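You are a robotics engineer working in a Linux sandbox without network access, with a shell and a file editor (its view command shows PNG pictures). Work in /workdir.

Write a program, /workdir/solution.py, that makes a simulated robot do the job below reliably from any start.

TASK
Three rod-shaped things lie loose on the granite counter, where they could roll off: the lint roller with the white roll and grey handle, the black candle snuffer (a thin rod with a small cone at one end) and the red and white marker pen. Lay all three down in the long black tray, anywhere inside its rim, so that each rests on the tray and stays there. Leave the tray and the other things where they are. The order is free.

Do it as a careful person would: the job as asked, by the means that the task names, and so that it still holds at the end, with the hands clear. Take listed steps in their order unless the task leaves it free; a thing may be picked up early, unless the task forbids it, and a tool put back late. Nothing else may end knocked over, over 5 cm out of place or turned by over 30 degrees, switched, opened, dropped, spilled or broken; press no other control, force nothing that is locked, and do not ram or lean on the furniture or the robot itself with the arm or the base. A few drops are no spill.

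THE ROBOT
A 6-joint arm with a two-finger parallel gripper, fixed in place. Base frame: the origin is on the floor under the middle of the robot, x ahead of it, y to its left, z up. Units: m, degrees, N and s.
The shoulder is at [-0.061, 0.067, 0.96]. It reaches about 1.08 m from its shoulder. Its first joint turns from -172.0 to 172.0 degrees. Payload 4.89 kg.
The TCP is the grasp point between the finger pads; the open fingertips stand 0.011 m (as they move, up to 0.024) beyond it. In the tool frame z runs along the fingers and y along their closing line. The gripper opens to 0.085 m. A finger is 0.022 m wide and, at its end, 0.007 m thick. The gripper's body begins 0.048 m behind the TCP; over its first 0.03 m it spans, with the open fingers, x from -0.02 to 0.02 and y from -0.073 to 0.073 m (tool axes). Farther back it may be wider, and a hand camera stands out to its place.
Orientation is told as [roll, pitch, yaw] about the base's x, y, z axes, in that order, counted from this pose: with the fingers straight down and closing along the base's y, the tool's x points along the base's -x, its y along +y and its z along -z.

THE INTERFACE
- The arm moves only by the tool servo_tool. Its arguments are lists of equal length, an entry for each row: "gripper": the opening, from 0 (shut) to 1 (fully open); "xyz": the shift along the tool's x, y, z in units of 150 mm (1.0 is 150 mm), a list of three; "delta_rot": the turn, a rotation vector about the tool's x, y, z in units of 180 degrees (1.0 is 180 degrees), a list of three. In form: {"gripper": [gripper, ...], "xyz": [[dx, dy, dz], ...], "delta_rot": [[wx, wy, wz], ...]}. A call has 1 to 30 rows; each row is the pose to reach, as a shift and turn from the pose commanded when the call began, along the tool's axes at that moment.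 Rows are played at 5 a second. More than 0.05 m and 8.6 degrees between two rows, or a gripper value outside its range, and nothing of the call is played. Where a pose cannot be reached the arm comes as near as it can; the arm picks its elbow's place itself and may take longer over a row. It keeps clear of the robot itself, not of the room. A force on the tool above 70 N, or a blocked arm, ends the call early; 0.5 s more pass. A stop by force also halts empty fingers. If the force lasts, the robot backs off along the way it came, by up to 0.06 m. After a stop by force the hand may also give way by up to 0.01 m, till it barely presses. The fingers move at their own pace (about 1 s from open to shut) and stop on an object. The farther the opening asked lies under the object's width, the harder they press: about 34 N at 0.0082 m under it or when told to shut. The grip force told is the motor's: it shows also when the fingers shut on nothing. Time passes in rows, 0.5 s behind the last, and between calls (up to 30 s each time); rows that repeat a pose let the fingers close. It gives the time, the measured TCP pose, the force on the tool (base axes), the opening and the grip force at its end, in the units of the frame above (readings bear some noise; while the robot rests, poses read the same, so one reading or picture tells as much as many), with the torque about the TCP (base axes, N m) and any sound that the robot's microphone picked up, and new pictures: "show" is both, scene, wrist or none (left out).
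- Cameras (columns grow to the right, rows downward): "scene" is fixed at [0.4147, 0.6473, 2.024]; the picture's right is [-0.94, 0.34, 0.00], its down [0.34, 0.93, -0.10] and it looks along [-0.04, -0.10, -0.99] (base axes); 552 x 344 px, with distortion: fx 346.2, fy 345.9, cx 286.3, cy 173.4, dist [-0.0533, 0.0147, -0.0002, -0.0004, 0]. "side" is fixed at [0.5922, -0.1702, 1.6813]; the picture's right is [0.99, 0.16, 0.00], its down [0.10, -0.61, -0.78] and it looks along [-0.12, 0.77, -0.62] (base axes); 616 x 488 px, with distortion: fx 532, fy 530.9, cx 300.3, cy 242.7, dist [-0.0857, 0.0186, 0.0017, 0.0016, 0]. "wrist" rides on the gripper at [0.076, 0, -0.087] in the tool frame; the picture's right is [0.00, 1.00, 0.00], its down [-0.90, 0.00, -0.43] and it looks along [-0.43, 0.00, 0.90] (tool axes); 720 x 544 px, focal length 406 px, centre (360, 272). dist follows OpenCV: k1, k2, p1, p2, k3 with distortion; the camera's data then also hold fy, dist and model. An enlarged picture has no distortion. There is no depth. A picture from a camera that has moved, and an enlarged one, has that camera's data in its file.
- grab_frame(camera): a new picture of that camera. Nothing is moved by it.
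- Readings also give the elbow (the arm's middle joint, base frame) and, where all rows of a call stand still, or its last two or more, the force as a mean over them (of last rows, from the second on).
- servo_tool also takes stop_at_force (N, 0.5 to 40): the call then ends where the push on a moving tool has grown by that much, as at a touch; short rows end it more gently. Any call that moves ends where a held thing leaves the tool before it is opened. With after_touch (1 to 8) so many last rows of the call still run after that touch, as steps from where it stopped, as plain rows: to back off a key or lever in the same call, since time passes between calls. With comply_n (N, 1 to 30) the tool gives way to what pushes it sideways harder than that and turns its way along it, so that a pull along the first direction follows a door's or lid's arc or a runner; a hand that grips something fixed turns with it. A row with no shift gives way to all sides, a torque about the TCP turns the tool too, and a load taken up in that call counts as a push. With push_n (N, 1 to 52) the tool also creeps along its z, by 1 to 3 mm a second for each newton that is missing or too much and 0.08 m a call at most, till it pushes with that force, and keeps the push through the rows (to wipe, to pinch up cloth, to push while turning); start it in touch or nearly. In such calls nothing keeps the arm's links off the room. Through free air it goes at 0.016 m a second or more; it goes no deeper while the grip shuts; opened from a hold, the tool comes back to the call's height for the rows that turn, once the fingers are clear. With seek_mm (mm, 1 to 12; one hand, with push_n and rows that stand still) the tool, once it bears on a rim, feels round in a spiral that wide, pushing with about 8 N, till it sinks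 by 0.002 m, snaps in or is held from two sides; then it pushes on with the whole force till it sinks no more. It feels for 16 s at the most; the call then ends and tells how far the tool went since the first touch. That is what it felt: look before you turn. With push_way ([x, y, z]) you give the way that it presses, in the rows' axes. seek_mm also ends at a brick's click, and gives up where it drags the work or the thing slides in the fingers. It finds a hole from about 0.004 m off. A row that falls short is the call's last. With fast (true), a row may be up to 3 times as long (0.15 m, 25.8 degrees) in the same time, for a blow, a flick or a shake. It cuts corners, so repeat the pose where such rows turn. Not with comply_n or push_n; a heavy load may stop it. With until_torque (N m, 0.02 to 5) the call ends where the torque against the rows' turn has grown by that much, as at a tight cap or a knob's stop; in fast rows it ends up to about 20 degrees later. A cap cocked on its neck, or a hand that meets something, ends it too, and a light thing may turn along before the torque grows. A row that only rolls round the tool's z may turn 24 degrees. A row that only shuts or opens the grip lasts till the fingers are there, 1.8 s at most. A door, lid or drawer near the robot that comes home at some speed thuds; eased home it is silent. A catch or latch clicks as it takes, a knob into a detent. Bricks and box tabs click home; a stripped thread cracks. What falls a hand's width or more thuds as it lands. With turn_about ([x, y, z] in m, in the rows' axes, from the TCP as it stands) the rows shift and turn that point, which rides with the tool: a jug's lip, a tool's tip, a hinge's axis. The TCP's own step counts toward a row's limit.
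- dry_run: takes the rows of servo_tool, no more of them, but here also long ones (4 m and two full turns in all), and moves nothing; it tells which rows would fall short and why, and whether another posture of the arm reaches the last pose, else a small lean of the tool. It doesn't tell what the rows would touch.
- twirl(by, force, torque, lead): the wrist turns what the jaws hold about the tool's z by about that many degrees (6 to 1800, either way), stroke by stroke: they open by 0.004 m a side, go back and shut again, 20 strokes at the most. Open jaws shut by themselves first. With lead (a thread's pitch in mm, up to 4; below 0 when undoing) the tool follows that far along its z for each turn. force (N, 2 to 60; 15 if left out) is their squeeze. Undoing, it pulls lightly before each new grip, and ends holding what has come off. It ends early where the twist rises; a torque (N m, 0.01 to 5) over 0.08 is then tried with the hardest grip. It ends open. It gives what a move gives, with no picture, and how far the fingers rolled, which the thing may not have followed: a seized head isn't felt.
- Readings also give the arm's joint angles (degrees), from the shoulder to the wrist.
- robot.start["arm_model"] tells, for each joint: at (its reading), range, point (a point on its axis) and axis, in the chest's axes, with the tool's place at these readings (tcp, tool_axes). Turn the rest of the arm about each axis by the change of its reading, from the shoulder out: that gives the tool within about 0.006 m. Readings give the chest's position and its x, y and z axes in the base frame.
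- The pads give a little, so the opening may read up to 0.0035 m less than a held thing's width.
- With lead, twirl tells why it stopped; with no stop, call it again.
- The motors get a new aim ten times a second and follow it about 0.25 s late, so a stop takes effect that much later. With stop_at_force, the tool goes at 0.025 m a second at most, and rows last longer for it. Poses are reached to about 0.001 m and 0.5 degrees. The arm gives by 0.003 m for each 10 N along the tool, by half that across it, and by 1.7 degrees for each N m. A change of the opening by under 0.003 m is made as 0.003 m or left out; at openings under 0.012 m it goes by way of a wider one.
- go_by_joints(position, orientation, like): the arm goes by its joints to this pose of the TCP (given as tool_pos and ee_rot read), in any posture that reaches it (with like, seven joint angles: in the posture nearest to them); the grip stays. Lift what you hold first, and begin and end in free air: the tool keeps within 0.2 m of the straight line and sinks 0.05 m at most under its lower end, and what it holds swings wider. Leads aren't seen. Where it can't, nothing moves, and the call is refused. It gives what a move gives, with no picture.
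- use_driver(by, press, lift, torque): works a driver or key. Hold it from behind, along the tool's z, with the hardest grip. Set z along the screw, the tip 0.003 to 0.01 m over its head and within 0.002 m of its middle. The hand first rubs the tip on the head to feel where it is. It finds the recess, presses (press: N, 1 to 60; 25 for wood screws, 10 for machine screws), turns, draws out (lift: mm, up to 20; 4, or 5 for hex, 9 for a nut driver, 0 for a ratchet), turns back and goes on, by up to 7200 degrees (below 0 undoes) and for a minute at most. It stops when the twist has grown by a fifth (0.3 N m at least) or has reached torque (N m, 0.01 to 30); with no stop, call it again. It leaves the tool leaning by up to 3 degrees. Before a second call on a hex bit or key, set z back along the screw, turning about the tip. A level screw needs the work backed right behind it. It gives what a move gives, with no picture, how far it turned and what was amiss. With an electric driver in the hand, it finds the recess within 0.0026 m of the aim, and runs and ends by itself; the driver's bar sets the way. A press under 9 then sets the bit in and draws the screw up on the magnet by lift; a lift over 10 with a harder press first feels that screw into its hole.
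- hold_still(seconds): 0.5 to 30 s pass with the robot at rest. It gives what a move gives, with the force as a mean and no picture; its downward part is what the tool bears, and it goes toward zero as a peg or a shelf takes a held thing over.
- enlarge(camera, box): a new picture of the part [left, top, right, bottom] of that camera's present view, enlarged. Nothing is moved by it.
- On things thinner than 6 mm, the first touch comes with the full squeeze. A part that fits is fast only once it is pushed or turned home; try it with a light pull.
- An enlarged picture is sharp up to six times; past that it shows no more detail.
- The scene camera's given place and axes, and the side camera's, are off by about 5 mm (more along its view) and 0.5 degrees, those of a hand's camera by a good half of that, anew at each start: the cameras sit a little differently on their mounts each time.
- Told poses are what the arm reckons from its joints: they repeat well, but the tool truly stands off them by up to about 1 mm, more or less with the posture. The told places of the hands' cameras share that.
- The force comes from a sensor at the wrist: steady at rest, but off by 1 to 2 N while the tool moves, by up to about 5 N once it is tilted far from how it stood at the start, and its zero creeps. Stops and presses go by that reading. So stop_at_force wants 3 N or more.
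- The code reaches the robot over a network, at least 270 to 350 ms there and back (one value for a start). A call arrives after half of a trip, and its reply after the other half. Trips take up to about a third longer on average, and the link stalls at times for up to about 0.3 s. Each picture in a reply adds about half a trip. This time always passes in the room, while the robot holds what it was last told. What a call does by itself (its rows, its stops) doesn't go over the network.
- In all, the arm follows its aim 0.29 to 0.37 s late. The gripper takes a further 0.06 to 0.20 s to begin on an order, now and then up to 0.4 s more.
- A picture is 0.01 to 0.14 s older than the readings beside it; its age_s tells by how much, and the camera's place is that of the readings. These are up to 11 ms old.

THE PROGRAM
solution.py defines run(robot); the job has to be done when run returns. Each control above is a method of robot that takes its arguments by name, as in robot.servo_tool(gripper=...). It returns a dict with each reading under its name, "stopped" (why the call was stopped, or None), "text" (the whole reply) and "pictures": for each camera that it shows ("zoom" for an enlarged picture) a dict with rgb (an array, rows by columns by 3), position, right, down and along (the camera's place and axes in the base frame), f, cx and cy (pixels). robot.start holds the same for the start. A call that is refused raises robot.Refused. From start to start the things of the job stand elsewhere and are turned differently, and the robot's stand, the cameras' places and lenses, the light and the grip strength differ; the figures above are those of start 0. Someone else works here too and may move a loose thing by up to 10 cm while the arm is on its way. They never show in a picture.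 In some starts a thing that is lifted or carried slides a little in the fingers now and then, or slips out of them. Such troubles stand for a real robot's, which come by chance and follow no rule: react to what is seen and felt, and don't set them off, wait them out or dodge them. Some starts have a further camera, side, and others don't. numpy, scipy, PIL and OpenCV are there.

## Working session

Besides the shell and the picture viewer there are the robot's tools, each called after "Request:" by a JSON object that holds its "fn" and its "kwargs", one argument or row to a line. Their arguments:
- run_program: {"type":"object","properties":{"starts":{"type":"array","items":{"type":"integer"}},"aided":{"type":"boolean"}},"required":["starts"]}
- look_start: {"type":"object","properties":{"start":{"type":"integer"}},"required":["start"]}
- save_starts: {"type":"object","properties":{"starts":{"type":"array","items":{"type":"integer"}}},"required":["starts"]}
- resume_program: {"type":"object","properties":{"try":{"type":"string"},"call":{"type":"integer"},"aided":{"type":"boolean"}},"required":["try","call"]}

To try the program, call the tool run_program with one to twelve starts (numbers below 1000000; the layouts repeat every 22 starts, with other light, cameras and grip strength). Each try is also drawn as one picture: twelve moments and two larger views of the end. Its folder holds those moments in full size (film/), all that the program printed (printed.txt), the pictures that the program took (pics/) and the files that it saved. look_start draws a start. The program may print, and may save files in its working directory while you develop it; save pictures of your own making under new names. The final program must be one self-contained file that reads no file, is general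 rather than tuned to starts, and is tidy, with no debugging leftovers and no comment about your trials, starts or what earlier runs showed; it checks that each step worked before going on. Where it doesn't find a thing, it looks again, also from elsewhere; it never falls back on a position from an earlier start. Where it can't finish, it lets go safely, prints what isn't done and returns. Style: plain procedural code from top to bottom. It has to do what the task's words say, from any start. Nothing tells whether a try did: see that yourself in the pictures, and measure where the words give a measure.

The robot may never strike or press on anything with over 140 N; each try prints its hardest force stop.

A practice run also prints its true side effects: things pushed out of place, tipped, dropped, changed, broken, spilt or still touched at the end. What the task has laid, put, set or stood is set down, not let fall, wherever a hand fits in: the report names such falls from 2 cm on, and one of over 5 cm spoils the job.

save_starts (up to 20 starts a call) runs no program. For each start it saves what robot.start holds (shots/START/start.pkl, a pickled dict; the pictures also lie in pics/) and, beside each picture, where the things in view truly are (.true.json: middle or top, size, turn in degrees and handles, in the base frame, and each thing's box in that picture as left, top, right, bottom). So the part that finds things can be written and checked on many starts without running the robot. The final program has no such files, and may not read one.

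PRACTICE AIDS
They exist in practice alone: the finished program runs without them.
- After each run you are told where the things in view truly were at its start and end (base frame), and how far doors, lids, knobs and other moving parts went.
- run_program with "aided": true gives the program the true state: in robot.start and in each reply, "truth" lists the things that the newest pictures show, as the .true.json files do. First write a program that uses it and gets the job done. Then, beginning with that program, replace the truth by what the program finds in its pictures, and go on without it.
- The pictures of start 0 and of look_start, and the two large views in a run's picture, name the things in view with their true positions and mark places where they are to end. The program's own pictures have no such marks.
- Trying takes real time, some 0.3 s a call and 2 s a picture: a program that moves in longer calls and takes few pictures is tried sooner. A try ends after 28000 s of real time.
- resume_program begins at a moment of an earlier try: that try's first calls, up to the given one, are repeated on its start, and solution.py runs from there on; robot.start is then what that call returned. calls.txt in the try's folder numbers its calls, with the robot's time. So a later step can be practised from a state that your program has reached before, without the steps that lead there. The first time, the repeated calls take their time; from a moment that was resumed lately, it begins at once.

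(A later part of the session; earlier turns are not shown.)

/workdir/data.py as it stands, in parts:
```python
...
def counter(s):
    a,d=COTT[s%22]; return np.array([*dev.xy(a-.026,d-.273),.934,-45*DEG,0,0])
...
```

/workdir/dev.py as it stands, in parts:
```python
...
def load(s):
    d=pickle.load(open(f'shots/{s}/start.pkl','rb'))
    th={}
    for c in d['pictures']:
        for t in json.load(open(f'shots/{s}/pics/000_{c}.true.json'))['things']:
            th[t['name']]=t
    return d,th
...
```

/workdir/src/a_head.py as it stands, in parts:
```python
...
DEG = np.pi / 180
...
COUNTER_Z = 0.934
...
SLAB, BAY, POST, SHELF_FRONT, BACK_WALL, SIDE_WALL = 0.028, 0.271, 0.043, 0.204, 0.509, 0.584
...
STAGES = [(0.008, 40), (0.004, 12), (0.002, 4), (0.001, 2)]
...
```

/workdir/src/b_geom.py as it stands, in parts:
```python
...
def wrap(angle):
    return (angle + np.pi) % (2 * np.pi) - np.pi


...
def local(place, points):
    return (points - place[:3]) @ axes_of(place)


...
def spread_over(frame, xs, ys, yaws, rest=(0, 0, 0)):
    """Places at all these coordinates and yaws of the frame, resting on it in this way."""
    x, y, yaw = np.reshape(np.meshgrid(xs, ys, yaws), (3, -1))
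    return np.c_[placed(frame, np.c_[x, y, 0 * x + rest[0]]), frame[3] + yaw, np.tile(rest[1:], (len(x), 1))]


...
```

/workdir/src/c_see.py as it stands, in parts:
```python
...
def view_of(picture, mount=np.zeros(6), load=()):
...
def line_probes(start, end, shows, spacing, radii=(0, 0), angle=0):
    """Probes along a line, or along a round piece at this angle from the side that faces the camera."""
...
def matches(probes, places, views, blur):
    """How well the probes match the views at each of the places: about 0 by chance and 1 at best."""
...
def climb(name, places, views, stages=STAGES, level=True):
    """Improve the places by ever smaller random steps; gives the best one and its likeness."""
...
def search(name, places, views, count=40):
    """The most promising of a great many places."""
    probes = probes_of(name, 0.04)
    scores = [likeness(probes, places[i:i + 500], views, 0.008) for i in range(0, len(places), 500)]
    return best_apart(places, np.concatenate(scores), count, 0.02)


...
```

```bash
cd /workdir && cat src/x_log.py src/y_truth.py src/z_drop.py; echo ------; cat w24.py; echo -----; cat w17.py; echo ----; cat data.py t_see.py t_plan.py; echo; diff src_v2/c_see.py src/c_see.py | head -150
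```

```text
import pickle, time
np.set_printoptions(precision=4, suppress=True, linewidth=200)
NAMES = {"long black tray": "tray", "tall cookie tin": "cookie tin", "pottery penguin": "penguin"}
LOG, TAG, TRUTH = [], ["start"], {}
TRACE = open('trace.txt', 'w')


def say(*a):
    print(*a, file=TRACE, flush=True)


def traced(f, result=True):
    def g(job, *a, **k):
        TAG.append(f.__name__ + " " + str(k.get("wanted") or k.get("held") or "")); t = time.process_time()
        out = f(job, *a, **k)
        TAG.pop(); r = job["reading"]
        shown = out if not isinstance(out, dict) else {q: out[q] for q in ("name", "cost", "grip", "gap", "pose", "goal")}
        say(" " * len(TAG) + f"[{r['time_s']}] {f.__name__} {k} -> {shown} | gap {r['finger_gap']} F {r['contact_force']} z {r['tool_pos'][2]} cpu {time.process_time() - t:.1f}")
        return out
    return g


_take_picture, _play, _run = take_picture, play, run


def take_picture(job):
    r = job["robot"].grab_frame(camera="wrist")
    p = dict(r["pictures"]["wrist"], pose=hand_pose(job), gap=job["reading"]["finger_gap"])
    TRUTH.update({NAMES.get(t["name"], t["name"]): t for t in r.get("truth", [])})
    LOG.append(dict(tag=TAG[-1], pic=dict(p, rgb=cv2.imencode(".png", p["rgb"])[1]), truth=r.get("truth", []), pose=p["pose"], gap=p["gap"],
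                    world={k: np.array(v) for k, v in WORLD[0].items()}))
    return p


def play(job, poses, gaps, **options):
    out = _play(job, poses, gaps, **options)
    if not out:
        say("      stopped:", str(job["reading"]["stopped"])[:60], job["reading"]["contact_force"], "short by", (poses[-1] - hand_pose(job))[:3])
    return out


WORLD = [{}]
_find_counter = find_counter


def find_counter(job, world):
    WORLD[0] = world
    return _find_counter(job, world)


def run(robot):
    global survey, unchanged, next_plan, take, lay, set_down, put_back
    survey, unchanged, next_plan, take, lay, set_down, put_back = map(traced, (survey, unchanged, next_plan, take, lay, set_down, put_back))
    try:
        _run(robot)
    finally:
        pickle.dump(dict(log=LOG, world=WORLD[0]), open("log.pkl", "wb"))


def true_place(n):
    t = TRUTH[n]
    lvl = .934 if n not in RODS or t['centre'][2] < {'marker pen': .945, 'lint roller': .962, 'candle snuffer': .958}[n] else .938
    return np.array([*t['centre'][:2], lvl + (RESTS[n][0][0] if n in RESTS else 0), t['yaw'] * DEG, RESTS[n][0][1] if n in RESTS else 0, 0])


def survey(job, world):
    pictures = [look_from(job, world, *spot) for spot in LOOKOUTS]
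    if "mount" not in job:
        job["mount"] = calibrate(pictures, world["counter"])
        say("mount", job["mount"] * 1000)
        views = [view_of(p, GRANITE, job["mount"]) for p in pictures]
        world["counter"], _ = climb("counter", spread_over(world["counter"], np.arange(-.05, .051, .01), np.arange(-.03, .031, .01), np.arange(-2, 3) * DEG),
                                    views, [1, 1, 0, 2.5, 0, 0], [(.008, 40), (.004, 12), (.002, 4), (.001, 2)])
    for n in ["tray", *STANDING, *RODS]:
        world[n] = true_place(n)
    if len(job["laid"]) == 3 and int(job["reading"]["time_s"] * 10) % 2:
        [look_from(job, world, *spot) for spot in FURTHER_LOOKOUTS]


def unchanged(job, world, wanted=None, held=None):
    take_picture(job)
    same = True
    for n in ["tray", *STANDING, *RODS]:
        if n != held and n in [NAMES.get(t["name"], t["name"]) for t in LOG[-1]["truth"]]:
            p = true_place(n)
            if np.linalg.norm(p[:2] - world[n][:2]) > .004:
                say("      moved", n, (p - world[n])[:4], TRUTH[n])
                same = False
                world[n] = p
    return same

RNG = [None]


def lay(job, world, plan):
    if RNG[0] is None:
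        RNG[0] = np.random.default_rng(int(abs(job["mount"]).sum() * 1e7))
    rng, name = RNG[0], plan["name"]
    route = plan["route"]
    follow(job, route[:-1], 0, 0.025)
    here = hand_pose(job)
    far = np.linalg.norm(route[-1][:2] - here[:2])
    goal = route[-1] + (here - route[-1]) * min(1, rng.uniform(0.02, 0.22) / far)
    if name == "candle snuffer" and rng.random() < 0.6:
        goal = goal + [0, 0, 0.01, 0, rng.choice([-1, 1]) * 0.55 - goal[4] * 0, 0]
        if robot_room(goal[None], 0.03, obstacles(world, [name]))[0] < 0.005:
            goal[4] = route[-1][4]
    if holds(job, plan):
        move(job, goal, 0, 0.025)
    TAG.append("drop " + name)
    take_picture(job)
    let_go(job, world, plan["width"] + 0.02)
    take_picture(job)
    TAG.pop()
    job["laid"].add(name)
    world[name] = plan["slot"]
    return False


def lies_in_tray(world, name):
    return name in JOB[0]["laid"]


JOB = [None]
_survey = survey


def survey(job, world):
    JOB[0] = job
    _survey(job, world)
------
exec(open('t_see.py').read())
import sys,glob
places = np.vstack([spread_over(np.array([0, 0, COUNTER_Z, yaw, 0, 0]), np.arange(-0.5, 0.5, 0.04),
                                    np.arange(0.4, 1.0, 0.025), [0]) for yaw in np.arange(0, 360, 3) * DEG])
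for s in map(int,sys.argv[1:]):
    st=pickle.load(open(f'shots/{s}/start.pkl','rb')); c=data.counter(s); out=f'{s}'
    for cams in (['scene'],['scene','wrist'],['scene','side','wrist']):
        V=[view_of(st['pictures'][cam]) for cam in cams if cam in st['pictures']]
        p,sc=climb('counter',search('counter',places,V),V,[(.016,40),*STAGES[:2]])
        far=np.linalg.norm(places[:,:2]-c[:2],axis=1)>.12
        q,sf=climb('counter',search('counter',places[far],V),V,[(.016,40),*STAGES[:2]])
        out+=f' | {sc:.2f} {(local(c,p[:3])[:2]*1000).round()} {wrap(p[3]-c[3])/DEG:.1f} ({sf:.2f} {np.linalg.norm(q[:2]-c[:2])*1000:.0f})'
    print(out,flush=True)
-----
exec(open('t_see.py').read())
import sys
sub=SETS[int(sys.argv[1])::int(sys.argv[2])]
ST=[(.008,40),(.004,12),(.002,4),(.001,2)]
def dist(n,p,G):
    E=[[-.08,0,0],[.08,0,0]] if n not in STANDING else [[0,0,0]]
    d=np.linalg.norm(placed(G,E)-placed(p,E),axis=-1).max(-1)
    return d if n!='tray' else min(d,np.linalg.norm(placed(G,E[::-1])-placed(p,E),axis=-1).max(-1))
for S in sub:
  V=[view_of(p,S['mount']) for p in pics(S)]; W=S['P']; out=f"{S['pat']} {S['s']:2d} {S['i']:2d}"
  c=W['counter']; c0=c+[.01,-.01,0,.02,0,0]
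  p,sc=climb('counter',spread_over(c0,np.arange(-.05,.051,.01),np.arange(-.03,.031,.01),np.arange(-2,3)*DEG),V,[1,1,0,2.5,0,0],ST)
  out+=f' ctr {sc:.2f} {np.linalg.norm(p[:2]-c[:2])*1000:.0f} {(p[3]-c[3])/DEG:4.1f}'
  for n in sys.argv[3:] or ['tray',*STANDING,*RODS]:
    p=W[n]; fr=[1,1,0,0 if n in STANDING else 6 if n=='tray' else 12,0,0]
    yaws=[0] if n in STANDING else np.arange(0,180 if n=='tray' else 360,10)*DEG
    G=spread_over(W['counter'],np.arange(-.42,.55,.014),np.arange(0,.42,.014),yaws,RESTS.get(n,[(0,0,0)])[0])
    if n in RODS: G[:,2]+=ground_under(W,G)-COUNTER_Z
    g,sg=climb(n,search(n,G,V),V,fr,ST)
    far=np.linalg.norm(G[:,:2]-p[:2],axis=1)>.08
    b,sb=climb(n,search(n,G[far],V),V,fr,ST)
    out+=f' | {n[:4]} {sg:.2f} {dist(n,p,g)*1000:2.0f} ({sb:.2f} {dist(n,p,b)*1000:3.0f})'
  print(out,flush=True)
----
import pickle,glob,cv2,numpy as np,dev
DEG=np.pi/180
COTT={0:(-.097,1.05),1:(.003,.95),2:(.003,.95),3:(-.047,1),4:(-.047,1.05),5:(-.097,.95),6:(.003,.95),7:(-.047,1),8:(-.047,.95),9:(.003,.95),10:(.003,1),11:(.003,1),12:(-.097,.95),13:(-.097,1),14:(.003,1),15:(.003,1.05),16:(-.047,1.05),17:(-.047,.95),18:(-.097,.95),19:(-.047,1.05),20:(-.047,1),21:(-.047,1)}
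NAMES = {"long black tray": "tray", "tall cookie tin": "cookie tin", "pottery penguin": "penguin"}
def counter(s):
    a,d=COTT[s%22]; return np.array([*dev.xy(a-.026,d-.273),.934,-45*DEG,0,0])
def log(s,pat='00[4567]'):
    L=pickle.load(open(sorted(glob.glob(f'runs/{pat}_start{s}/log.pkl'))[-1],'rb'))['log']
    for e in L:
        e['pic']['rgb']=cv2.imdecode(e['pic']['rgb'],1)
        e['T']={NAMES.get(t['name'],t['name']):t for t in e['truth']}
    return L
exec(''.join(open(f'src/{f}.py').read() for f in ('a_head','b_geom','c_see')))
import data,pickle,time
np.set_printoptions(precision=3,suppress=True,linewidth=200)
C=pickle.load(open('v/cal.pkl','rb'))
def true_place(n,t):
    lvl=.934 if n not in RODS or t['centre'][2]<{'marker pen':.945,'lint roller':.962,'candle snuffer':.958}[n] else .938
    return np.array([*t['centre'][:2],lvl+(RESTS[n][0][0] if n in RESTS else 0),(45 if n in STANDING else t['yaw'])*DEG,RESTS[n][0][1] if n in RESTS else 0,0])
def mk(s,e): return view_of(dict(e['pic'],pose=e['pose'],gap=e['gap']),C[s])
def maps_picture(v,sc=0):
    m=v['maps'][sc]; pal=np.array([[30,70,110],[0,160,255],[255,255,255],[150,150,150],[200,100,0],[120,0,120],[0,0,255],[0,255,0],[0,0,0]])
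    a=(m[...,:EDGE]@pal).clip(0,255).astype(np.uint8)
    h=np.stack([(np.arctan2(m[...,EDGE+1],m[...,EDGE])/np.pi+1)*90,np.full(m.shape[:2],255),np.minimum(np.hypot(m[...,EDGE],m[...,EDGE+1]),1)*255],-1).astype(np.uint8)
    return [cv2.resize(q,(640,484),interpolation=cv2.INTER_AREA if sc==0 else cv2.INTER_NEAREST) for q in (a,cv2.cvtColor(h,cv2.COLOR_HSV2BGR))]
import os,functools
SETS=pickle.load(open('v/sets.pkl','rb')) if os.path.exists('v/sets.pkl') else []
@functools.lru_cache(2)
def LOGS(pat,s): return data.log(s,pat)
def pics(S,n=5): return [e['pic'] for e in LOGS(S['pat'],S['s'])[S['i']:S['j']]][:n]
def SET(pat,s,k=-1): return [S for S in SETS if S['pat']==pat and S['s']==s][k]
def outline(v,name,place,sp=.003):
    pr=probes_of(name,sp); P=placed(place,pr[:,:3]); D=turned(place,pr[:,3:6])
    sd=unit(np.cross(D,P-v['position'])); P=P+pr[:,6:7]*(np.sin(pr[:,7:8])*sd+np.cos(pr[:,7:8])*np.cross(D,sd))
    return project(v,P),pr[:,9]
def crop(pic,mount,items,point,half=45,zoom=4,sp=.003):
    v=camera_of(pic,mount); u=project(v,np.array(point)); hx,hy=half if isinstance(half,tuple) else (half,half)
    M=np.array([[zoom,0,zoom*(hx-u[0])],[0,zoom,zoom*(hy-u[1])]])
    im=cv2.warpAffine((255*(pic['rgb'][...,::-1]/255)**.55).astype(np.uint8),M,(int(2*hx*zoom),int(2*hy*zoom)),flags=cv2.INTER_CUBIC)
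    for k,(n,p) in enumerate(items):
        for q,ch in zip(*outline(v,n,p,sp)):
            if ch==EDGE and abs(q).max()<3000: cv2.circle(im,tuple(np.round(M@[*q,1]).astype(int).tolist()),1,[(255,255,0),(255,0,255),(0,255,0)][k%3],-1)
    return im
import time,sys
exec(''.join(open(f'src/{f}.py').read() for f in ('a_head','b_geom','c_see','d_plan','e_move','f_job')))
import data,pickle
np.set_printoptions(precision=3,suppress=True,linewidth=200)
def true_world(s):
    L=pickle.load(open(data.glob.glob(f'runs/00[456]_start{s}/log.pkl')[-1],'rb'))['log']; T={}
    for e in L[:3]: T.update({data.NAMES.get(t['name'],t['name']):t for t in e['truth']})
    w={'counter':data.counter(s)}
    for n in ['tray',*STANDING,*RODS]: w[n]=np.array([*T[n]['centre'][:2],.934+(RESTS[n][0][0] if n in RESTS else 0),T[n]['yaw']*DEG,0,0])
    return w
if __name__=='__main__':
  for s in map(int,sys.argv[1:]):
    w=true_world(s); job={'laid':set(),'missed':[]}
    P=[facing_out(np.r_[placed(w['counter'],[[x,y,h]])[0],w['counter'][3]+(90+yaw)*DEG,0,pi*DEG]) for x,y,h,yaw,pi in LOOKOUTS+FURTHER_LOOKOUTS]
    print(s,'lookout room',robot_room(np.array(P),FULL_GAP,obstacles(w)),[len(plan_route(w,a,b,FULL_GAP) or []) for a,b in zip(P,P[1:])])
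    for k in range(4):
        t=time.time(); p=next_plan(job,w)
        if p is None:
            if k<3: print(s,'NONE')
            break
        n=p['name'];g=p['grip']; pose=p['pose']; sl=p['slot']
        print(s,n[:6],f'c={p["cost"]:.1f} s={g[0]:.3f} roll={g[2]/DEG:.0f} pitch={g[3]/DEG:.0f} bite={tip_depth(width_at(n,g[0]))-g[4]:.4f} gap={p["gap"]:.3f} yaw {pose[3]/DEG:.0f}->{p["goal"][3]/DEG:.0f} r{p["goal"][4]/DEG:.0f} slot',local(w['tray'],sl[:3])[:2],f'{wrap(sl[3]-w["tray"][3])/DEG:.0f} h={max(q[2] for q in p["route"])-pose[2]:.3f} n={len(p["route"])} free={room(np.c_[placed(sl,balls_of(n)[:,:3]),balls_of(n)[:,3]][None],obstacles(w,[n]))[0]:.4f} t={time.time()-t:.1f}')
        w[n]=sl; job['laid'].add(n)

40,47c40,47
< def finger_mask(camera, pose, gap, shape):
<     """One where the picture is clear of the fingers, else zero."""
<     mask = np.ones(shape, np.float32)
<     for side in (-1, 1):
<         corners = [[x, side * (gap / 2 + out), z] for x in (-0.014, 0.014)
<                    for out, z in ((-0.001, tip_depth(gap) + 0.002), (0.011, tip_depth(gap)), (-0.001, -0.07), (0.06, -0.06))]
<         pixels = project(camera, pose[:3] + corners @ tool_axes(pose).T)
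<         cv2.fillConvexPoly(mask, cv2.convexHull(pixels.astype(np.int32)), 0)
---
> def hand_mask(camera, pose, gap, load, shape):
>     """One where the picture is clear of the fingers and of what they hold, else zero."""
>     mask, axes = np.ones(shape, np.float32), tool_axes(pose)
>     finger = [(-0.001, tip_depth(gap) + 0.002), (0.011, tip_depth(gap)), (-0.001, -0.07), (0.06, -0.06)]
>     bodies = [[[x, side * (gap / 2 + out), z] for x in (-0.014, 0.014) for out, z in finger] for side in (-1, 1)]
>     bodies += [ball[:3] + (ball[3] + 0.01) * np.vstack([np.eye(3), -np.eye(3)]) for ball in load]
>     for corners in bodies:
>         cv2.fillConvexPoly(mask, cv2.convexHull(project(camera, pose[:3] + corners @ axes.T).astype(np.int32)), 0)
51c51
< def view_of(picture, granite, mount=np.zeros(6)):
---
> def view_of(picture, mount=np.zeros(6), load=()):
53c53
<     shade = shades(logs) - granite.astype(np.float32)
---
>     shade = shades(logs) - np.float32(GRANITE)
63c63
<         clear = finger_mask(camera, picture["pose"], picture["gap"], thin.shape)
---
>         clear = hand_mask(camera, picture["pose"], picture["gap"], load, thin.shape)
65,66c65,67
<     dark = np.clip((around - logs[..., 0]) / 0.3, 0, 1)
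<     level = np.dstack([odds / (odds.sum(-1, keepdims=True) + 0.005), dark, edges, np.ones_like(clear)]) * clear[..., None]
---
>     odds /= odds.sum(-1, keepdims=True) + 0.005
>     dark = np.clip((around - logs[..., 0]) / 0.3, 0, 1) + odds[..., CHANNELS.index("black")] + odds[..., CHANNELS.index("glaze")]
>     level = np.dstack([odds, np.minimum(dark, 1), edges, np.ones_like(clear)]) * clear[..., None]
77c78
<     """Probes along a line, or along a round part at this angle from the side that faces the camera."""
---
>     """Probes along a line, or along a round piece at this angle from the side that faces the camera."""
86c87
<     """Probes round the end of a round part, on the side that faces the camera."""
---
>     """Probes round the end of a round piece, on the side that faces the camera."""
90a92,130
> def counter_features(spacing):
>     def along(shows, *offsets):
>         return sum((line_probes((-0.45, y, z), (SIDE_WALL, y, z), shows, 5 * spacing) for y, z in offsets), [])
> 
>     def across(shows, front, back, *xs):
>         return sum((line_probes((x, front, 0), (x, back, 0), shows, 2 * spacing) for x in xs), [])
> 
>     def up(shows, *xs):
>         return sum((line_probes((x, SHELF_FRONT, 0), (x, SHELF_FRONT, 0.25), shows, 3 * spacing) for x in xs), [])
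> 
>     return [along("edge", (0, 0), (0, -SLAB)), along("wood", (-0.015, -SLAB), (-0.05, -SLAB)),
>             along("granite", (0.015, 0), (0.15, 0)) + across("granite", 0, SHELF_FRONT, SIDE_WALL - 0.02),
>             across("edge", 0, SHELF_FRONT, SIDE_WALL) + across("edge", SHELF_FRONT, 0.4, -BAY, BAY),
>             up("edge", -BAY - POST, -BAY, BAY, BAY + POST),
>             up("wood", -BAY - POST / 2, BAY + POST / 2) + across("wood", 0, SHELF_FRONT, SIDE_WALL + 0.02)]
> 
> 
> def tray_features(spacing):
>     def sides(shows, out):
>         x, y, z = *(TRAY_OUTER + out), TRAY_RIM
>         return ([line_probes((0.02 - x, side, z), (x - 0.02, side, z), shows, 2 * spacing) for side in (-y, y)]
>                 + [line_probes((end, 0.02 - y, z), (end, y - 0.02, z), shows, spacing) for end in (-x, x)])
> 
>     return sides("edge", -0.001) + [sum(sides("dark", -0.008), []), sum(sides("granite", 0.012), [])]
> 
> 
> def round_features(name, spacing):
>     features, rings = [], []
>     for part in PARTS[name]:
>         pieces = pieces_of(part)
>         for shows, angle in (("edge", 85 * DEG), (part[0], 30 * DEG)):
>             features.append([probe for start, end, *radii in pieces for side in (-1, 1)
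>                              for probe in line_probes(start, end, shows, spacing, radii, side * angle)])
>         for piece, tip in ((pieces[0], 0), (pieces[-1], 1)):
>             if piece[2 + tip] > 0.004:
>                 rings += ring_probes(piece[tip], unit(piece[1] - piece[0]), piece[2 + tip], spacing / 2)
>     return features + [rings]
> 
> 
92,119c132,135
<     probes = []
<     if name == "counter":
<         for shows, y, z in (("edge", 0, 0), ("edge", 0, -SLAB), ("wood", -0.015, -SLAB), ("wood", -0.05, -SLAB),
<                             ("granite", 0.015, 0), ("granite", 0.07, 0), ("granite", 0.15, 0)):
<             probes += line_probes((-0.45, y, z), (SIDE_WALL, y, z), shows, 5 * spacing)
<         for shows, x, z in (("edge", SIDE_WALL, 0), ("wood", SIDE_WALL + 0.02, 0), ("granite", SIDE_WALL - 0.02, 0)):
<             probes += line_probes((x, 0, z), (x, SHELF_FRONT, z), shows, spacing)
<         probes += line_probes((-BAY, BACK_WALL, 0), (BAY, BACK_WALL, 0), "edge", 4 * spacing)
<         for side in (-1, 1):
<             inner, outer = side * BAY, side * (BAY + POST)
<             probes += line_probes((inner, SHELF_FRONT, 0), (inner, BACK_WALL, 0), "edge", 3 * spacing)
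<             probes += line_probes((inner, SHELF_FRONT, 0), (outer, SHELF_FRONT, 0), "edge", spacing)
<             for x, shows in ((inner, "edge"), ((inner + outer) / 2, "wood"), (outer, "edge")):
<                 probes += line_probes((x, SHELF_FRONT, 0), (x, SHELF_FRONT, 0.25), shows, 3 * spacing)
<     elif name == "tray":
<         length, width = TRAY_OUTER - 0.001
<         for side in (-1, 1):
<             for shows, out, z in (("edge", 0, TRAY_RIM), ("black", -0.025, TRAY_FLOOR), ("granite", 0.015, 0)):
<                 x, y = length + out, width + out
<                 probes += line_probes((0.02 - x, side * y, z), (x - 0.02, side * y, z), shows, 3 * spacing)
<                 probes += line_probes((side * x, 0.02 - y, z), (side * x, y - 0.02, z), shows, spacing)
<     else:
<         for start, end, first, last, colour in parts_of(name):
<             for shows, angle in (("edge", -85), ("edge", 85), (colour, -30), (colour, 30)):
<                 probes += line_probes(start, end, shows, spacing, (first, last), angle * DEG)
<             for centre, radius in ((start, first), (end, last)):
<                 probes += ring_probes(centre, unit(end - start), radius, spacing / 2) if radius > 0.004 else []
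<     return np.array(probes, np.float32)
---
>     """The thing's probes, each with the number of the feature that it belongs to."""
>     features = (counter_features(spacing) if name == "counter" else tray_features(spacing) if name == "tray"
>                 else round_features(name, spacing))
>     return np.array([[*probe, number] for number, feature in enumerate(features) for probe in feature], np.float32)
126c142
< def likeness(probes, places, views, blur):
---
> def matches(probes, places, views, blur):
128c144
<     radius, angle, ring, channel = probes[:, 6:].T
---
>     radius, angle, ring, channel, feature = probes[:, 6:].T
151c167,173
<     return sum(found[:, kind].sum(1) / (seen[:, kind].sum(1) + 0.3 * kind.sum()) for kind in (edge, ~edge))
---
>     members = np.float32(feature[:, None] == np.unique(feature))
>     return found @ members / members.sum(0), seen @ members / members.sum(0)
> 
> 
> def likeness(probes, places, views, blur):
>     found, seen = matches(probes, places, views, blur)
>     return np.exp(np.log(np.maximum((found + 0.3 * UNSEEN) / (seen + 0.3), -0.03) + 0.08).mean(1)) - 0.08
165c187
< def climb(name, places, views, freedom, stages):
---
> def climb(name, places, views, stages=STAGES, level=True):
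167a190,191
>     turn = 0 if name in STANDING else 12 if name in RODS else 4
>     freedom = np.array([1, 1, 0, turn, 0, 0] if level else [1, 1, 0.7, turn, 8, 0 if name in ROUND else 35])
171,172c195,196
<         for size in np.repeat([1.2, 0.7, 0.35], 1 + np.count_nonzero(freedom) // 4) * blur:
<             steps = size * np.array(freedom) * random.normal(size=(30, 6))
---
>         for size in np.repeat([1.2, 0.7, 0.35], 1 if level else 3) * blur:
>             steps = size * freedom * random.normal(size=(30, 6))
```

```bash
cd /workdir && ls shots | wc -l && python -c "
import cv2,numpy as np,pickle
ims=[]
for s in (12,22,23,3,15,31):
    st=pickle.load(open(f'shots/{s}/start.pkl','rb'))
    print(s,list(st['pictures']), st['tool_pos'], st['ee_rot'], st['pictures']['scene']['position'])
    ims.append(cv2.resize(st['pictures']['scene']['rgb'][...,::-1],(552,344)))
cv2.imwrite('v/a.png',np.vstack([np.hstack(ims[:3]),np.hstack(ims[3:])]))
"
```

```text
40
12 ['scene', 'wrist', 'side'] [0.5216, 0.094, 1.2039] [0.0, 0.0, 0.1] [0.6618 0.2334 1.921 ]
22 ['scene', 'wrist', 'side'] [0.5587, 0.0491, 1.1991] [0.0, -0.1, 0.0] [0.6991 0.5449 2.0248]
23 ['scene', 'wrist', 'side'] [0.404, 0.3572, 1.1649] [0.0, 0.0, 0.0] [0.6764 0.4566 1.9857]
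3 ['scene', 'wrist', 'side'] [0.3369, 0.1925, 1.2308] [0.0, 0.1, 0.0] [0.1395 0.6271 1.9448]
15 ['scene', 'wrist', 'side'] [0.0087, 0.4741, 1.2201] [0.1, 0.0, 0.0] [0.6733 0.4032 2.0529]
31 ['scene', 'wrist', 'side'] [0.238, 0.4098, 1.2496] [-0.1, 0.1, 0.1] [0.7003 0.4154 1.983 ]
```

View /workdir/v/a.png

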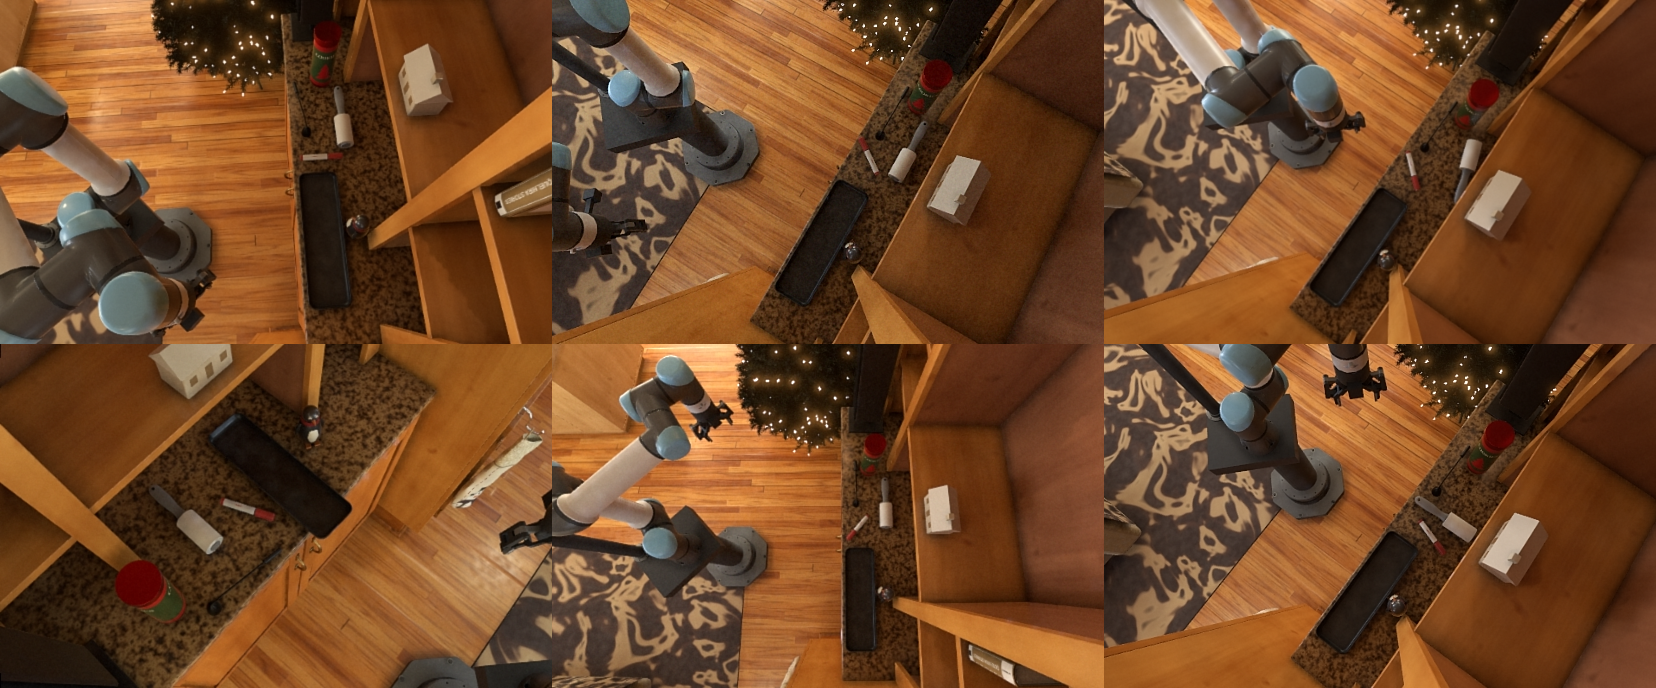

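```bash
cd /workdir && cat > w26.py <<'E'
exec(open('t_see.py').read())
import sys,glob
def f6(spacing): return _f6(spacing)
_f6=counter_features
def f10(spacing):
    def along(shows, y, z): return line_probes((-0.45, y, z), (SIDE_WALL, y, z), shows, 5 * spacing)
    def across(shows, x, front=0, back=SHELF_FRONT): return line_probes((x, front, 0), (x, back, 0), shows, 2 * spacing)
    def up(shows, x): return line_probes((x, SHELF_FRONT, 0), (x, SHELF_FRONT, 0.25), shows, 3 * spacing)
    F=[along("edge",0,0),along("edge",0,-SLAB),along("wood",-.015,-SLAB)+along("wood",-.05,-SLAB),along("granite",.015,0)+along("granite",.1,0),
       across("edge",SIDE_WALL),across("wood",SIDE_WALL+.02),across("granite",SIDE_WALL-.02)]
    for s in (-1,1):
        F+=[up("edge",s*BAY)+up("edge",s*(BAY+POST)),up("wood",s*(BAY+POST/2)),across("edge",s*BAY,SHELF_FRONT,.4)]
    return F
def f17(spacing):
    F=[line_probes((-0.45, y, z), (SIDE_WALL, y, z), shows, 5 * spacing) for shows, y, z in (("edge", 0, 0), ("edge", 0, -SLAB), ("wood", -0.015, -SLAB), ("wood", -0.05, -SLAB),("granite", 0.015, 0), ("granite", 0.1, 0))]
    F+=[line_probes((x, 0, z), (x, SHELF_FRONT, z), shows, spacing) for shows, x, z in (("edge", SIDE_WALL, 0), ("wood", SIDE_WALL + 0.02, 0), ("granite", SIDE_WALL - 0.02, 0))]
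    for side in (-1, 1):
        inner, outer = side * BAY, side * (BAY + POST)
        F+=[line_probes((inner, SHELF_FRONT, 0), (inner, BACK_WALL, 0), "edge", 3 * spacing)+line_probes((inner, SHELF_FRONT, 0), (outer, SHELF_FRONT, 0), "edge", spacing)]
        F+=[line_probes((x, SHELF_FRONT, 0), (x, SHELF_FRONT, 0.25), shows, 3 * spacing) for x, shows in ((inner, "edge"), ((inner + outer) / 2, "wood"), (outer, "edge"))]
    return F
places = np.vstack([spread_over(np.array([0, 0, COUNTER_Z, yaw, 0, 0]), np.arange(-0.3, 0.31, 0.03),
                                    np.arange(0.4, 1.0, 0.025), [0]) for yaw in np.arange(0, 360, 3) * DEG])
for s in map(int,sys.argv[1:]):
    st=pickle.load(open(f'shots/{s}/start.pkl','rb')); c=data.counter(s); out=f'{s}'
    V=[view_of(st['pictures']['scene'])]
    for counter_features in (f6,f10,f17):
        p,sc=climb('counter',search('counter',places,V),V,[(.016,40),*STAGES[:2]])
        far=np.linalg.norm(places[:,:2]-c[:2],axis=1)>.15
        q,sf=climb('counter',search('counter',places[far],V),V,[(.016,40),*STAGES[:2]])
        out+=f' | {sc:.2f} {(local(c,p[:3])[:2]*1000).round()} {wrap(p[3]-c[3])/DEG:.1f} ({sf:.2f} {np.linalg.norm(q[:2]-c[:2])*1000:.0f})'
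    print(out,flush=True)
E
export OMP_NUM_THREADS=1 OPENBLAS_NUM_THREADS=1; (python w26.py $(seq 0 19) > v/o1.txt &  python w26.py $(seq 20 39) > v/o2.txt; wait); cat v/o1.txt v/o2.txt
```

```text
0 | 0.54 [-1. 11.] -0.1 (0.34 580) | 0.52 [-1. 10.] -0.2 (0.26 612) | 0.49 [0. 9.] -0.2 (0.29 594)
1 | 0.53 [ 4. 14.] -0.1 (0.39 494) | 0.48 [ 4. 12.] 0.5 (0.30 468) | 0.43 [ 9. 12.] 1.4 (0.30 552)
2 | 0.53 [-8. 12.] 1.0 (0.36 508) | 0.50 [-9. 13.] 0.7 (0.30 220) | 0.43 [-9. 12.] 0.4 (0.29 824)
3 | 0.46 [ 5. 19.] -0.7 (0.33 710) | 0.43 [ 9. 17.] -0.4 (0.28 398) | 0.37 [ 1. 18.] -0.7 (0.30 595)
4 | 0.48 [1. 4.] -0.3 (0.37 653) | 0.44 [-3. 10.] -1.1 (0.29 520) | 0.41 [2. 3.] -0.0 (0.28 506)
5 | 0.43 [ 5. 12.] -0.9 (0.40 295) | 0.36 [ 7. 18.] 0.2 (0.30 296) | 0.46 [5. 6.] -1.5 (0.38 68)
6 | 0.33 [-335. -317.] 73.5 (0.33 461) | 0.33 [ 0. 40.] -4.5 (0.29 466) | 0.36 [-2.  4.] -0.4 (0.28 472)
7 | 0.47 [-4. -3.] 0.4 (0.38 567) | 0.45 [-4. -3.] 0.1 (0.31 148) | 0.46 [-4. -3.] 0.3 (0.30 553)
8 | 0.52 [-3. 12.] 0.6 (0.36 504) | 0.50 [-5. 14.] 0.7 (0.29 226) | 0.49 [-3. 11.] 0.3 (0.32 229)
9 | 0.54 [0. 2.] 0.1 (0.32 570) | 0.51 [1. 4.] 0.5 (0.26 520) | 0.46 [-0.  1.] -0.0 (0.30 579)
10 | 0.40 [11. 10.] -0.8 (0.34 541) | 0.32 [ 7. 43.] -4.0 (0.29 545) | 0.41 [11. 11.] -1.6 (0.35 208)
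11 | 0.48 [12. -1.] 0.1 (0.35 370) | 0.42 [13.  1.] 0.4 (0.30 356) | 0.47 [15. -1.] 0.5 (0.30 362)
12 | 0.42 [-1.  4.] 0.7 (0.40 560) | 0.35 [-1.  4.] 0.7 (0.30 556) | 0.39 [-4.  0.] 0.1 (0.29 236)
13 | 0.51 [7. 3.] 0.2 (0.35 567) | 0.48 [4. 6.] -0.3 (0.28 356) | 0.44 [1. 2.] -0.6 (0.28 360)
14 | 0.38 [-1.  4.] 1.2 (0.33 540) | 0.36 [-6. 12.] 0.0 (0.26 420) | 0.40 [-1. -2.] 0.0 (0.27 430)
15 | 0.47 [-7.  2.] 0.2 (0.37 561) | 0.41 [-3.  5.] 1.2 (0.28 562) | 0.41 [-5.  0.] 0.3 (0.27 544)
16 | 0.49 [4. 9.] -0.3 (0.41 539) | 0.47 [4. 8.] -0.1 (0.30 536) | 0.44 [ 3. 11.] -0.3 (0.30 582)
17 | 0.40 [-2. -3.] 1.4 (0.32 727) | 0.34 [0. 1.] 1.8 (0.28 555) | 0.37 [-5. -8.] 0.2 (0.27 547)
18 | 0.48 [-15.  12.] -0.2 (0.34 376) | 0.45 [-15.  10.] -0.3 (0.29 731) | 0.45 [-16.  11.] -0.4 (0.29 560)
19 | 0.49 [4. 3.] 2.1 (0.37 525) | 0.47 [5. 4.] 2.2 (0.28 433) | 0.45 [4. 1.] 1.6 (0.29 571)
20 | 0.43 [13.  3.] 0.2 (0.34 597) | 0.39 [12.  1.] 0.5 (0.26 656) | 0.45 [13.  2.] 0.6 (0.27 811)
21 | 0.51 [10.  5.] 0.4 (0.36 571) | 0.49 [8. 8.] -0.2 (0.27 583) | 0.44 [8. 7.] -0.1 (0.29 571)
22 | 0.37 [574. -16.] -3.6 (0.37 574) | 0.34 [ 4. 29.] -3.8 (0.27 406) | 0.38 [ 1. -6.] -0.2 (0.27 710)
23 | 0.45 [-1. 12.] 0.3 (0.36 553) | 0.39 [-2. 13.] 0.4 (0.30 108) | 0.37 [-1. 40.] -3.8 (0.29 568)
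24 | 0.38 [-3. 11.] -0.2 (0.33 559) | 0.34 [10. 21.] 2.4 (0.27 561) | 0.35 [ 4. 12.] 0.4 (0.27 504)
25 | 0.48 [-18.  -2.] -1.0 (0.36 530) | 0.46 [-17.  -2.] -0.8 (0.28 530) | 0.47 [-20.  -1.] -1.2 (0.31 555)
26 | 0.48 [-11.  -9.] -0.1 (0.42 575) | 0.43 [-5. -1.] 1.0 (0.31 206) | 0.47 [-12. -10.] -0.3 (0.29 551)
27 | 0.53 [ 3. -1.] 0.4 (0.39 554) | 0.49 [-0. -2.] -0.1 (0.31 394) | 0.49 [-3. -2.] -0.4 (0.32 555)
28 | 0.46 [12.  6.] 0.7 (0.38 574) | 0.39 [13. 12.] 1.9 (0.28 442) | 0.46 [10.  3.] 0.3 (0.27 488)
29 | 0.44 [20.  7.] 0.0 (0.31 742) | 0.33 [16. 37.] -1.6 (0.28 134) | 0.39 [23.  6.] 0.3 (0.30 129)
30 | 0.42 [-6. 21.] 1.2 (0.37 550) | 0.38 [-2. 20.] 1.4 (0.30 561) | 0.40 [ 2. 15.] 0.9 (0.28 561)
31 | 0.41 [16. 34.] -3.8 (0.36 469) | 0.41 [13. 38.] -4.5 (0.32 143) | 0.38 [14. 32.] -3.4 (0.28 234)
32 | 0.49 [-7.  0.] 1.2 (0.36 566) | 0.45 [-12.  -2.] 0.9 (0.30 398) | 0.38 [-13.  -2.] 0.7 (0.30 408)
33 | 0.43 [16.  2.] 1.0 (0.31 251) | 0.39 [18.  5.] 1.1 (0.28 408) | 0.36 [11.  6.] 0.8 (0.26 885)
34 | 0.43 [-3. -2.] 0.7 (0.42 584) | 0.37 [-7. -4.] 0.3 (0.31 582) | 0.38 [-7. -7.] -0.5 (0.31 581)
35 | 0.46 [ 8. -0.] -0.7 (0.36 294) | 0.34 [ 8. 19.] -3.0 (0.28 240) | 0.41 [16. -1.] -0.4 (0.35 542)
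36 | 0.42 [-7.  5.] 0.1 (0.38 548) | 0.37 [-6.  6.] 0.2 (0.26 538) | 0.42 [-8.  1.] -0.8 (0.30 231)
37 | 0.47 [-4.  1.] -0.5 (0.29 360) | 0.44 [-3.  2.] -0.3 (0.27 515) | 0.44 [-4.  1.] -0.3 (0.29 559)
38 | 0.39 [11. 10.] -1.3 (0.36 469) | 0.32 [ 4. 18.] -2.4 (0.29 471) | 0.42 [ 9. 14.] -2.0 (0.32 259)
39 | 0.45 [7. 3.] 0.2 (0.32 736) | 0.41 [8. 1.] 0.8 (0.27 532) | 0.37 [3. 5.] -0.5 (0.28 586)
```

```bash
cd /workdir && cat > w27.py <<'E'
exec(open('t_see.py').read())
VS=[]
for s in range(40):
    st=pickle.load(open(f'shots/{s}/start.pkl','rb')); VS.append((data.counter(s),view_of(st['pictures']['scene']),view_of(st['pictures']['side']) if 'side' in st['pictures'] else None))
def sc(F,k=1,blur=.004):
    pr=np.array([[*p,n] for n,f in enumerate(F) for p in f],np.float32)
    R=[];S=[]
    for row in VS:
        if row[k] is None: continue
        f,s=matches(pr,row[0][None],[row[k]],blur); R.append((f/(s+.05))[0]); S.append(s[0])
    return np.array(R),np.array(S)
zs=np.arange(.28,.42,.005)
R,S=sc([line_probes((-BAY,SHELF_FRONT,z),(BAY,SHELF_FRONT,z),'edge',.02) for z in zs])
for z,r,s in zip(zs,R.T,S.T): print(f'{z:.3f} mean {r.mean():.2f} min {r.min():.2f} seen {s.mean():.2f}')
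for k in (1,2):
  print('cam',k)
  names=[];F=[]
  for shows,y,z in (("edge", 0, 0), ("edge", 0, -SLAB), ("wood", -0.015, -SLAB), ("wood", -0.05, -SLAB),("granite", 0.015, 0), ("granite", 0.06, 0),("granite", 0.1, 0),("granite", 0.15, 0)):
    names.append((shows,y,z)); F.append(line_probes((-.45,y,z),(SIDE_WALL,y,z),shows,.03))
  for shows,x in (("edge", SIDE_WALL), ("wood", SIDE_WALL + 0.02), ("granite", SIDE_WALL - 0.02)):
    names.append((shows,x)); F.append(line_probes((x,0,0),(x,SHELF_FRONT,0),shows,.01))
  for sd in (-1,1):
    for x,shows in ((BAY,'edge'),(BAY+POST/2,'wood'),(BAY+POST,'edge')):
      for z0,z1 in ((0,.15),(.15,.33),(.35,.55)):
        names.append((shows,round(sd*x,3),z0)); F.append(line_probes((sd*x,SHELF_FRONT,z0),(sd*x,SHELF_FRONT,z1),shows,.02))
  R,S=sc(F,k)
  for n,r,s in zip(names,R.T,S.T): print(n,f'mean {r.mean():.2f} q10 {np.quantile(r,.1):.2f} min {r.min():.2f} seen {s.mean():.2f} {s.min():.2f}')
E
python w27.py
```

```text
0.280 mean 0.03 min -0.11 seen 0.98
0.285 mean 0.03 min -0.11 seen 0.98
0.290 mean 0.03 min -0.11 seen 0.98
0.295 mean 0.05 min -0.12 seen 0.98
0.300 mean 0.05 min -0.11 seen 0.98
0.305 mean 0.06 min -0.12 seen 0.98
0.310 mean 0.07 min -0.12 seen 0.98
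0.315 mean 0.09 min -0.12 seen 0.97
0.320 mean 0.12 min -0.12 seen 0.97
0.325 mean 0.13 min -0.15 seen 0.97
0.330 mean 0.17 min -0.11 seen 0.97
0.335 mean 0.17 min -0.17 seen 0.96
0.340 mean 0.21 min -0.19 seen 0.96
0.345 mean 0.27 min -0.22 seen 0.96
0.350 mean 0.35 min -0.16 seen 0.96
0.355 mean 0.42 min -0.13 seen 0.95
0.360 mean 0.45 min -0.09 seen 0.95
0.365 mean 0.46 min -0.08 seen 0.95
0.370 mean 0.51 min -0.06 seen 0.94
0.375 mean 0.57 min 0.10 seen 0.94
0.380 mean 0.57 min 0.02 seen 0.93
0.385 mean 0.51 min 0.00 seen 0.93
0.390 mean 0.46 min 0.01 seen 0.92
0.395 mean 0.45 min -0.00 seen 0.92
0.400 mean 0.41 min -0.02 seen 0.92
0.405 mean 0.37 min -0.01 seen 0.91
0.410 mean 0.31 min 0.01 seen 0.91
0.415 mean 0.28 min -0.01 seen 0.91
cam 1
('edge', 0, 0) mean 0.47 q10 0.29 min 0.16 seen 0.99 0.94
('edge', 0, -0.028) mean 0.47 q10 0.22 min 0.08 seen 0.99 0.94
('wood', -0.015, -0.028) mean 0.72 q10 0.52 min 0.37 seen 0.99 0.91
('wood', -0.05, -0.028) mean 0.79 q10 0.67 min 0.62 seen 0.99 0.91
('granite', 0.015, 0) mean 0.48 q10 0.36 min 0.29 seen 0.99 0.94
('granite', 0.06, 0) mean 0.39 q10 0.31 min 0.20 seen 0.99 0.91
('granite', 0.1, 0) mean 0.35 q10 0.26 min 0.18 seen 0.99 0.89
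('granite', 0.15, 0) mean 0.39 q10 0.26 min 0.20 seen 0.99 0.83
('edge', 0.584) mean 0.21 q10 -0.06 min -0.13 seen 0.85 0.00
('wood', 0.604) mean 0.63 q10 0.09 min 0.00 seen 0.77 0.00
('granite', 0.564) mean 0.67 q10 0.51 min 0.00 seen 0.91 0.00
('edge', -0.271, 0) mean 0.19 q10 -0.09 min -0.30 seen 0.97 0.00
('edge', -0.271, 0.15) mean 0.41 q10 0.02 min -0.05 seen 0.87 0.00
('edge', -0.271, 0.35) mean 0.31 q10 0.00 min -0.10 seen 0.52 0.00
('wood', -0.293, 0) mean 0.23 q10 0.00 min 0.00 seen 0.95 0.00
('wood', -0.293, 0.15) mean 0.54 q10 0.13 min 0.00 seen 0.84 0.00
('wood', -0.293, 0.35) mean 0.45 q10 0.00 min 0.00 seen 0.50 0.00
('edge', -0.314, 0) mean 0.27 q10 -0.10 min -0.21 seen 0.94 0.00
('edge', -0.314, 0.15) mean 0.40 q10 0.00 min -0.04 seen 0.80 0.00
('edge', -0.314, 0.35) mean 0.24 q10 0.00 min 0.00 seen 0.45 0.00
('edge', 0.271, 0) mean 0.13 q10 -0.21 min -0.54 seen 1.00 1.00
('edge', 0.271, 0.15) mean 0.39 q10 0.00 min -0.25 seen 0.99 0.80
('edge', 0.271, 0.35) mean 0.31 q10 0.00 min 0.00 seen 0.82 0.00
('wood', 0.293, 0) mean 0.36 q10 0.09 min 0.03 seen 1.00 1.00
('wood', 0.293, 0.15) mean 0.79 q10 0.64 min 0.24 seen 0.98 0.70
('wood', 0.293, 0.35) mean 0.77 q10 0.46 min 0.00 seen 0.80 0.00
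('edge', 0.314, 0) mean 0.43 q10 0.04 min -0.24 seen 1.00 1.00
('edge', 0.314, 0.15) mean 0.51 q10 0.06 min -0.01 seen 0.97 0.60
('edge', 0.314, 0.35) mean 0.40 q10 0.00 min -0.04 seen 0.78 0.00
cam 2
('edge', 0, 0) mean 0.55 q10 0.44 min 0.31 seen 0.93 0.74
('edge', 0, -0.028) mean 0.67 q10 0.42 min 0.24 seen 0.92 0.74
('wood', -0.015, -0.028) mean 0.68 q10 0.40 min 0.24 seen 0.92 0.74
('wood', -0.05, -0.028) mean 0.83 q10 0.72 min 0.65 seen 0.90 0.71
('granite', 0.015, 0) mean 0.55 q10 0.45 min 0.30 seen 0.94 0.74
('granite', 0.06, 0) mean 0.38 q10 0.30 min 0.27 seen 0.95 0.77
('granite', 0.1, 0) mean 0.35 q10 0.29 min 0.22 seen 0.96 0.77
('granite', 0.15, 0) mean 0.35 q10 0.26 min 0.23 seen 0.96 0.80
('edge', 0.584) mean 0.20 q10 0.00 min -0.05 seen 0.82 0.00
('wood', 0.604) mean 0.55 q10 0.14 min 0.00 seen 0.79 0.00
('granite', 0.564) mean 0.50 q10 0.02 min 0.00 seen 0.85 0.00
('edge', -0.271, 0) mean 0.23 q10 -0.13 min -0.30 seen 0.98 0.50
('edge', -0.271, 0.15) mean 0.33 q10 0.00 min -0.28 seen 0.84 0.00
('edge', -0.271, 0.35) mean 0.30 q10 0.00 min -0.14 seen 0.49 0.00
('wood', -0.293, 0) mean 0.47 q10 0.00 min 0.00 seen 0.94 0.25
('wood', -0.293, 0.15) mean 0.62 q10 0.00 min 0.00 seen 0.79 0.00
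('wood', -0.293, 0.35) mean 0.49 q10 0.00 min 0.00 seen 0.45 0.00
('edge', -0.314, 0) mean 0.21 q10 -0.12 min -0.21 seen 0.89 0.00
('edge', -0.314, 0.15) mean 0.26 q10 0.00 min -0.30 seen 0.75 0.00
('edge', -0.314, 0.35) mean 0.20 q10 0.00 min -0.08 seen 0.43 0.00
('edge', 0.271, 0) mean 0.36 q10 0.08 min -0.18 seen 1.00 1.00
('edge', 0.271, 0.15) mean 0.33 q10 0.05 min 0.03 seen 1.00 0.90
('edge', 0.271, 0.35) mean 0.28 q10 0.06 min 0.00 seen 0.60 0.00
('wood', 0.293, 0) mean 0.35 q10 0.18 min 0.08 seen 1.00 1.00
('wood', 0.293, 0.15) mean 0.81 q10 0.69 min 0.46 seen 0.99 0.60
('wood', 0.293, 0.35) mean 0.75 q10 0.60 min 0.00 seen 0.56 0.00
('edge', 0.314, 0) mean 0.36 q10 0.10 min -0.15 seen 1.00 1.00
('edge', 0.314, 0.15) mean 0.47 q10 0.12 min -0.03 seen 0.99 0.40
('edge', 0.314, 0.35) mean 0.34 q10 0.00 min -0.31 seen 0.52 0.00
```

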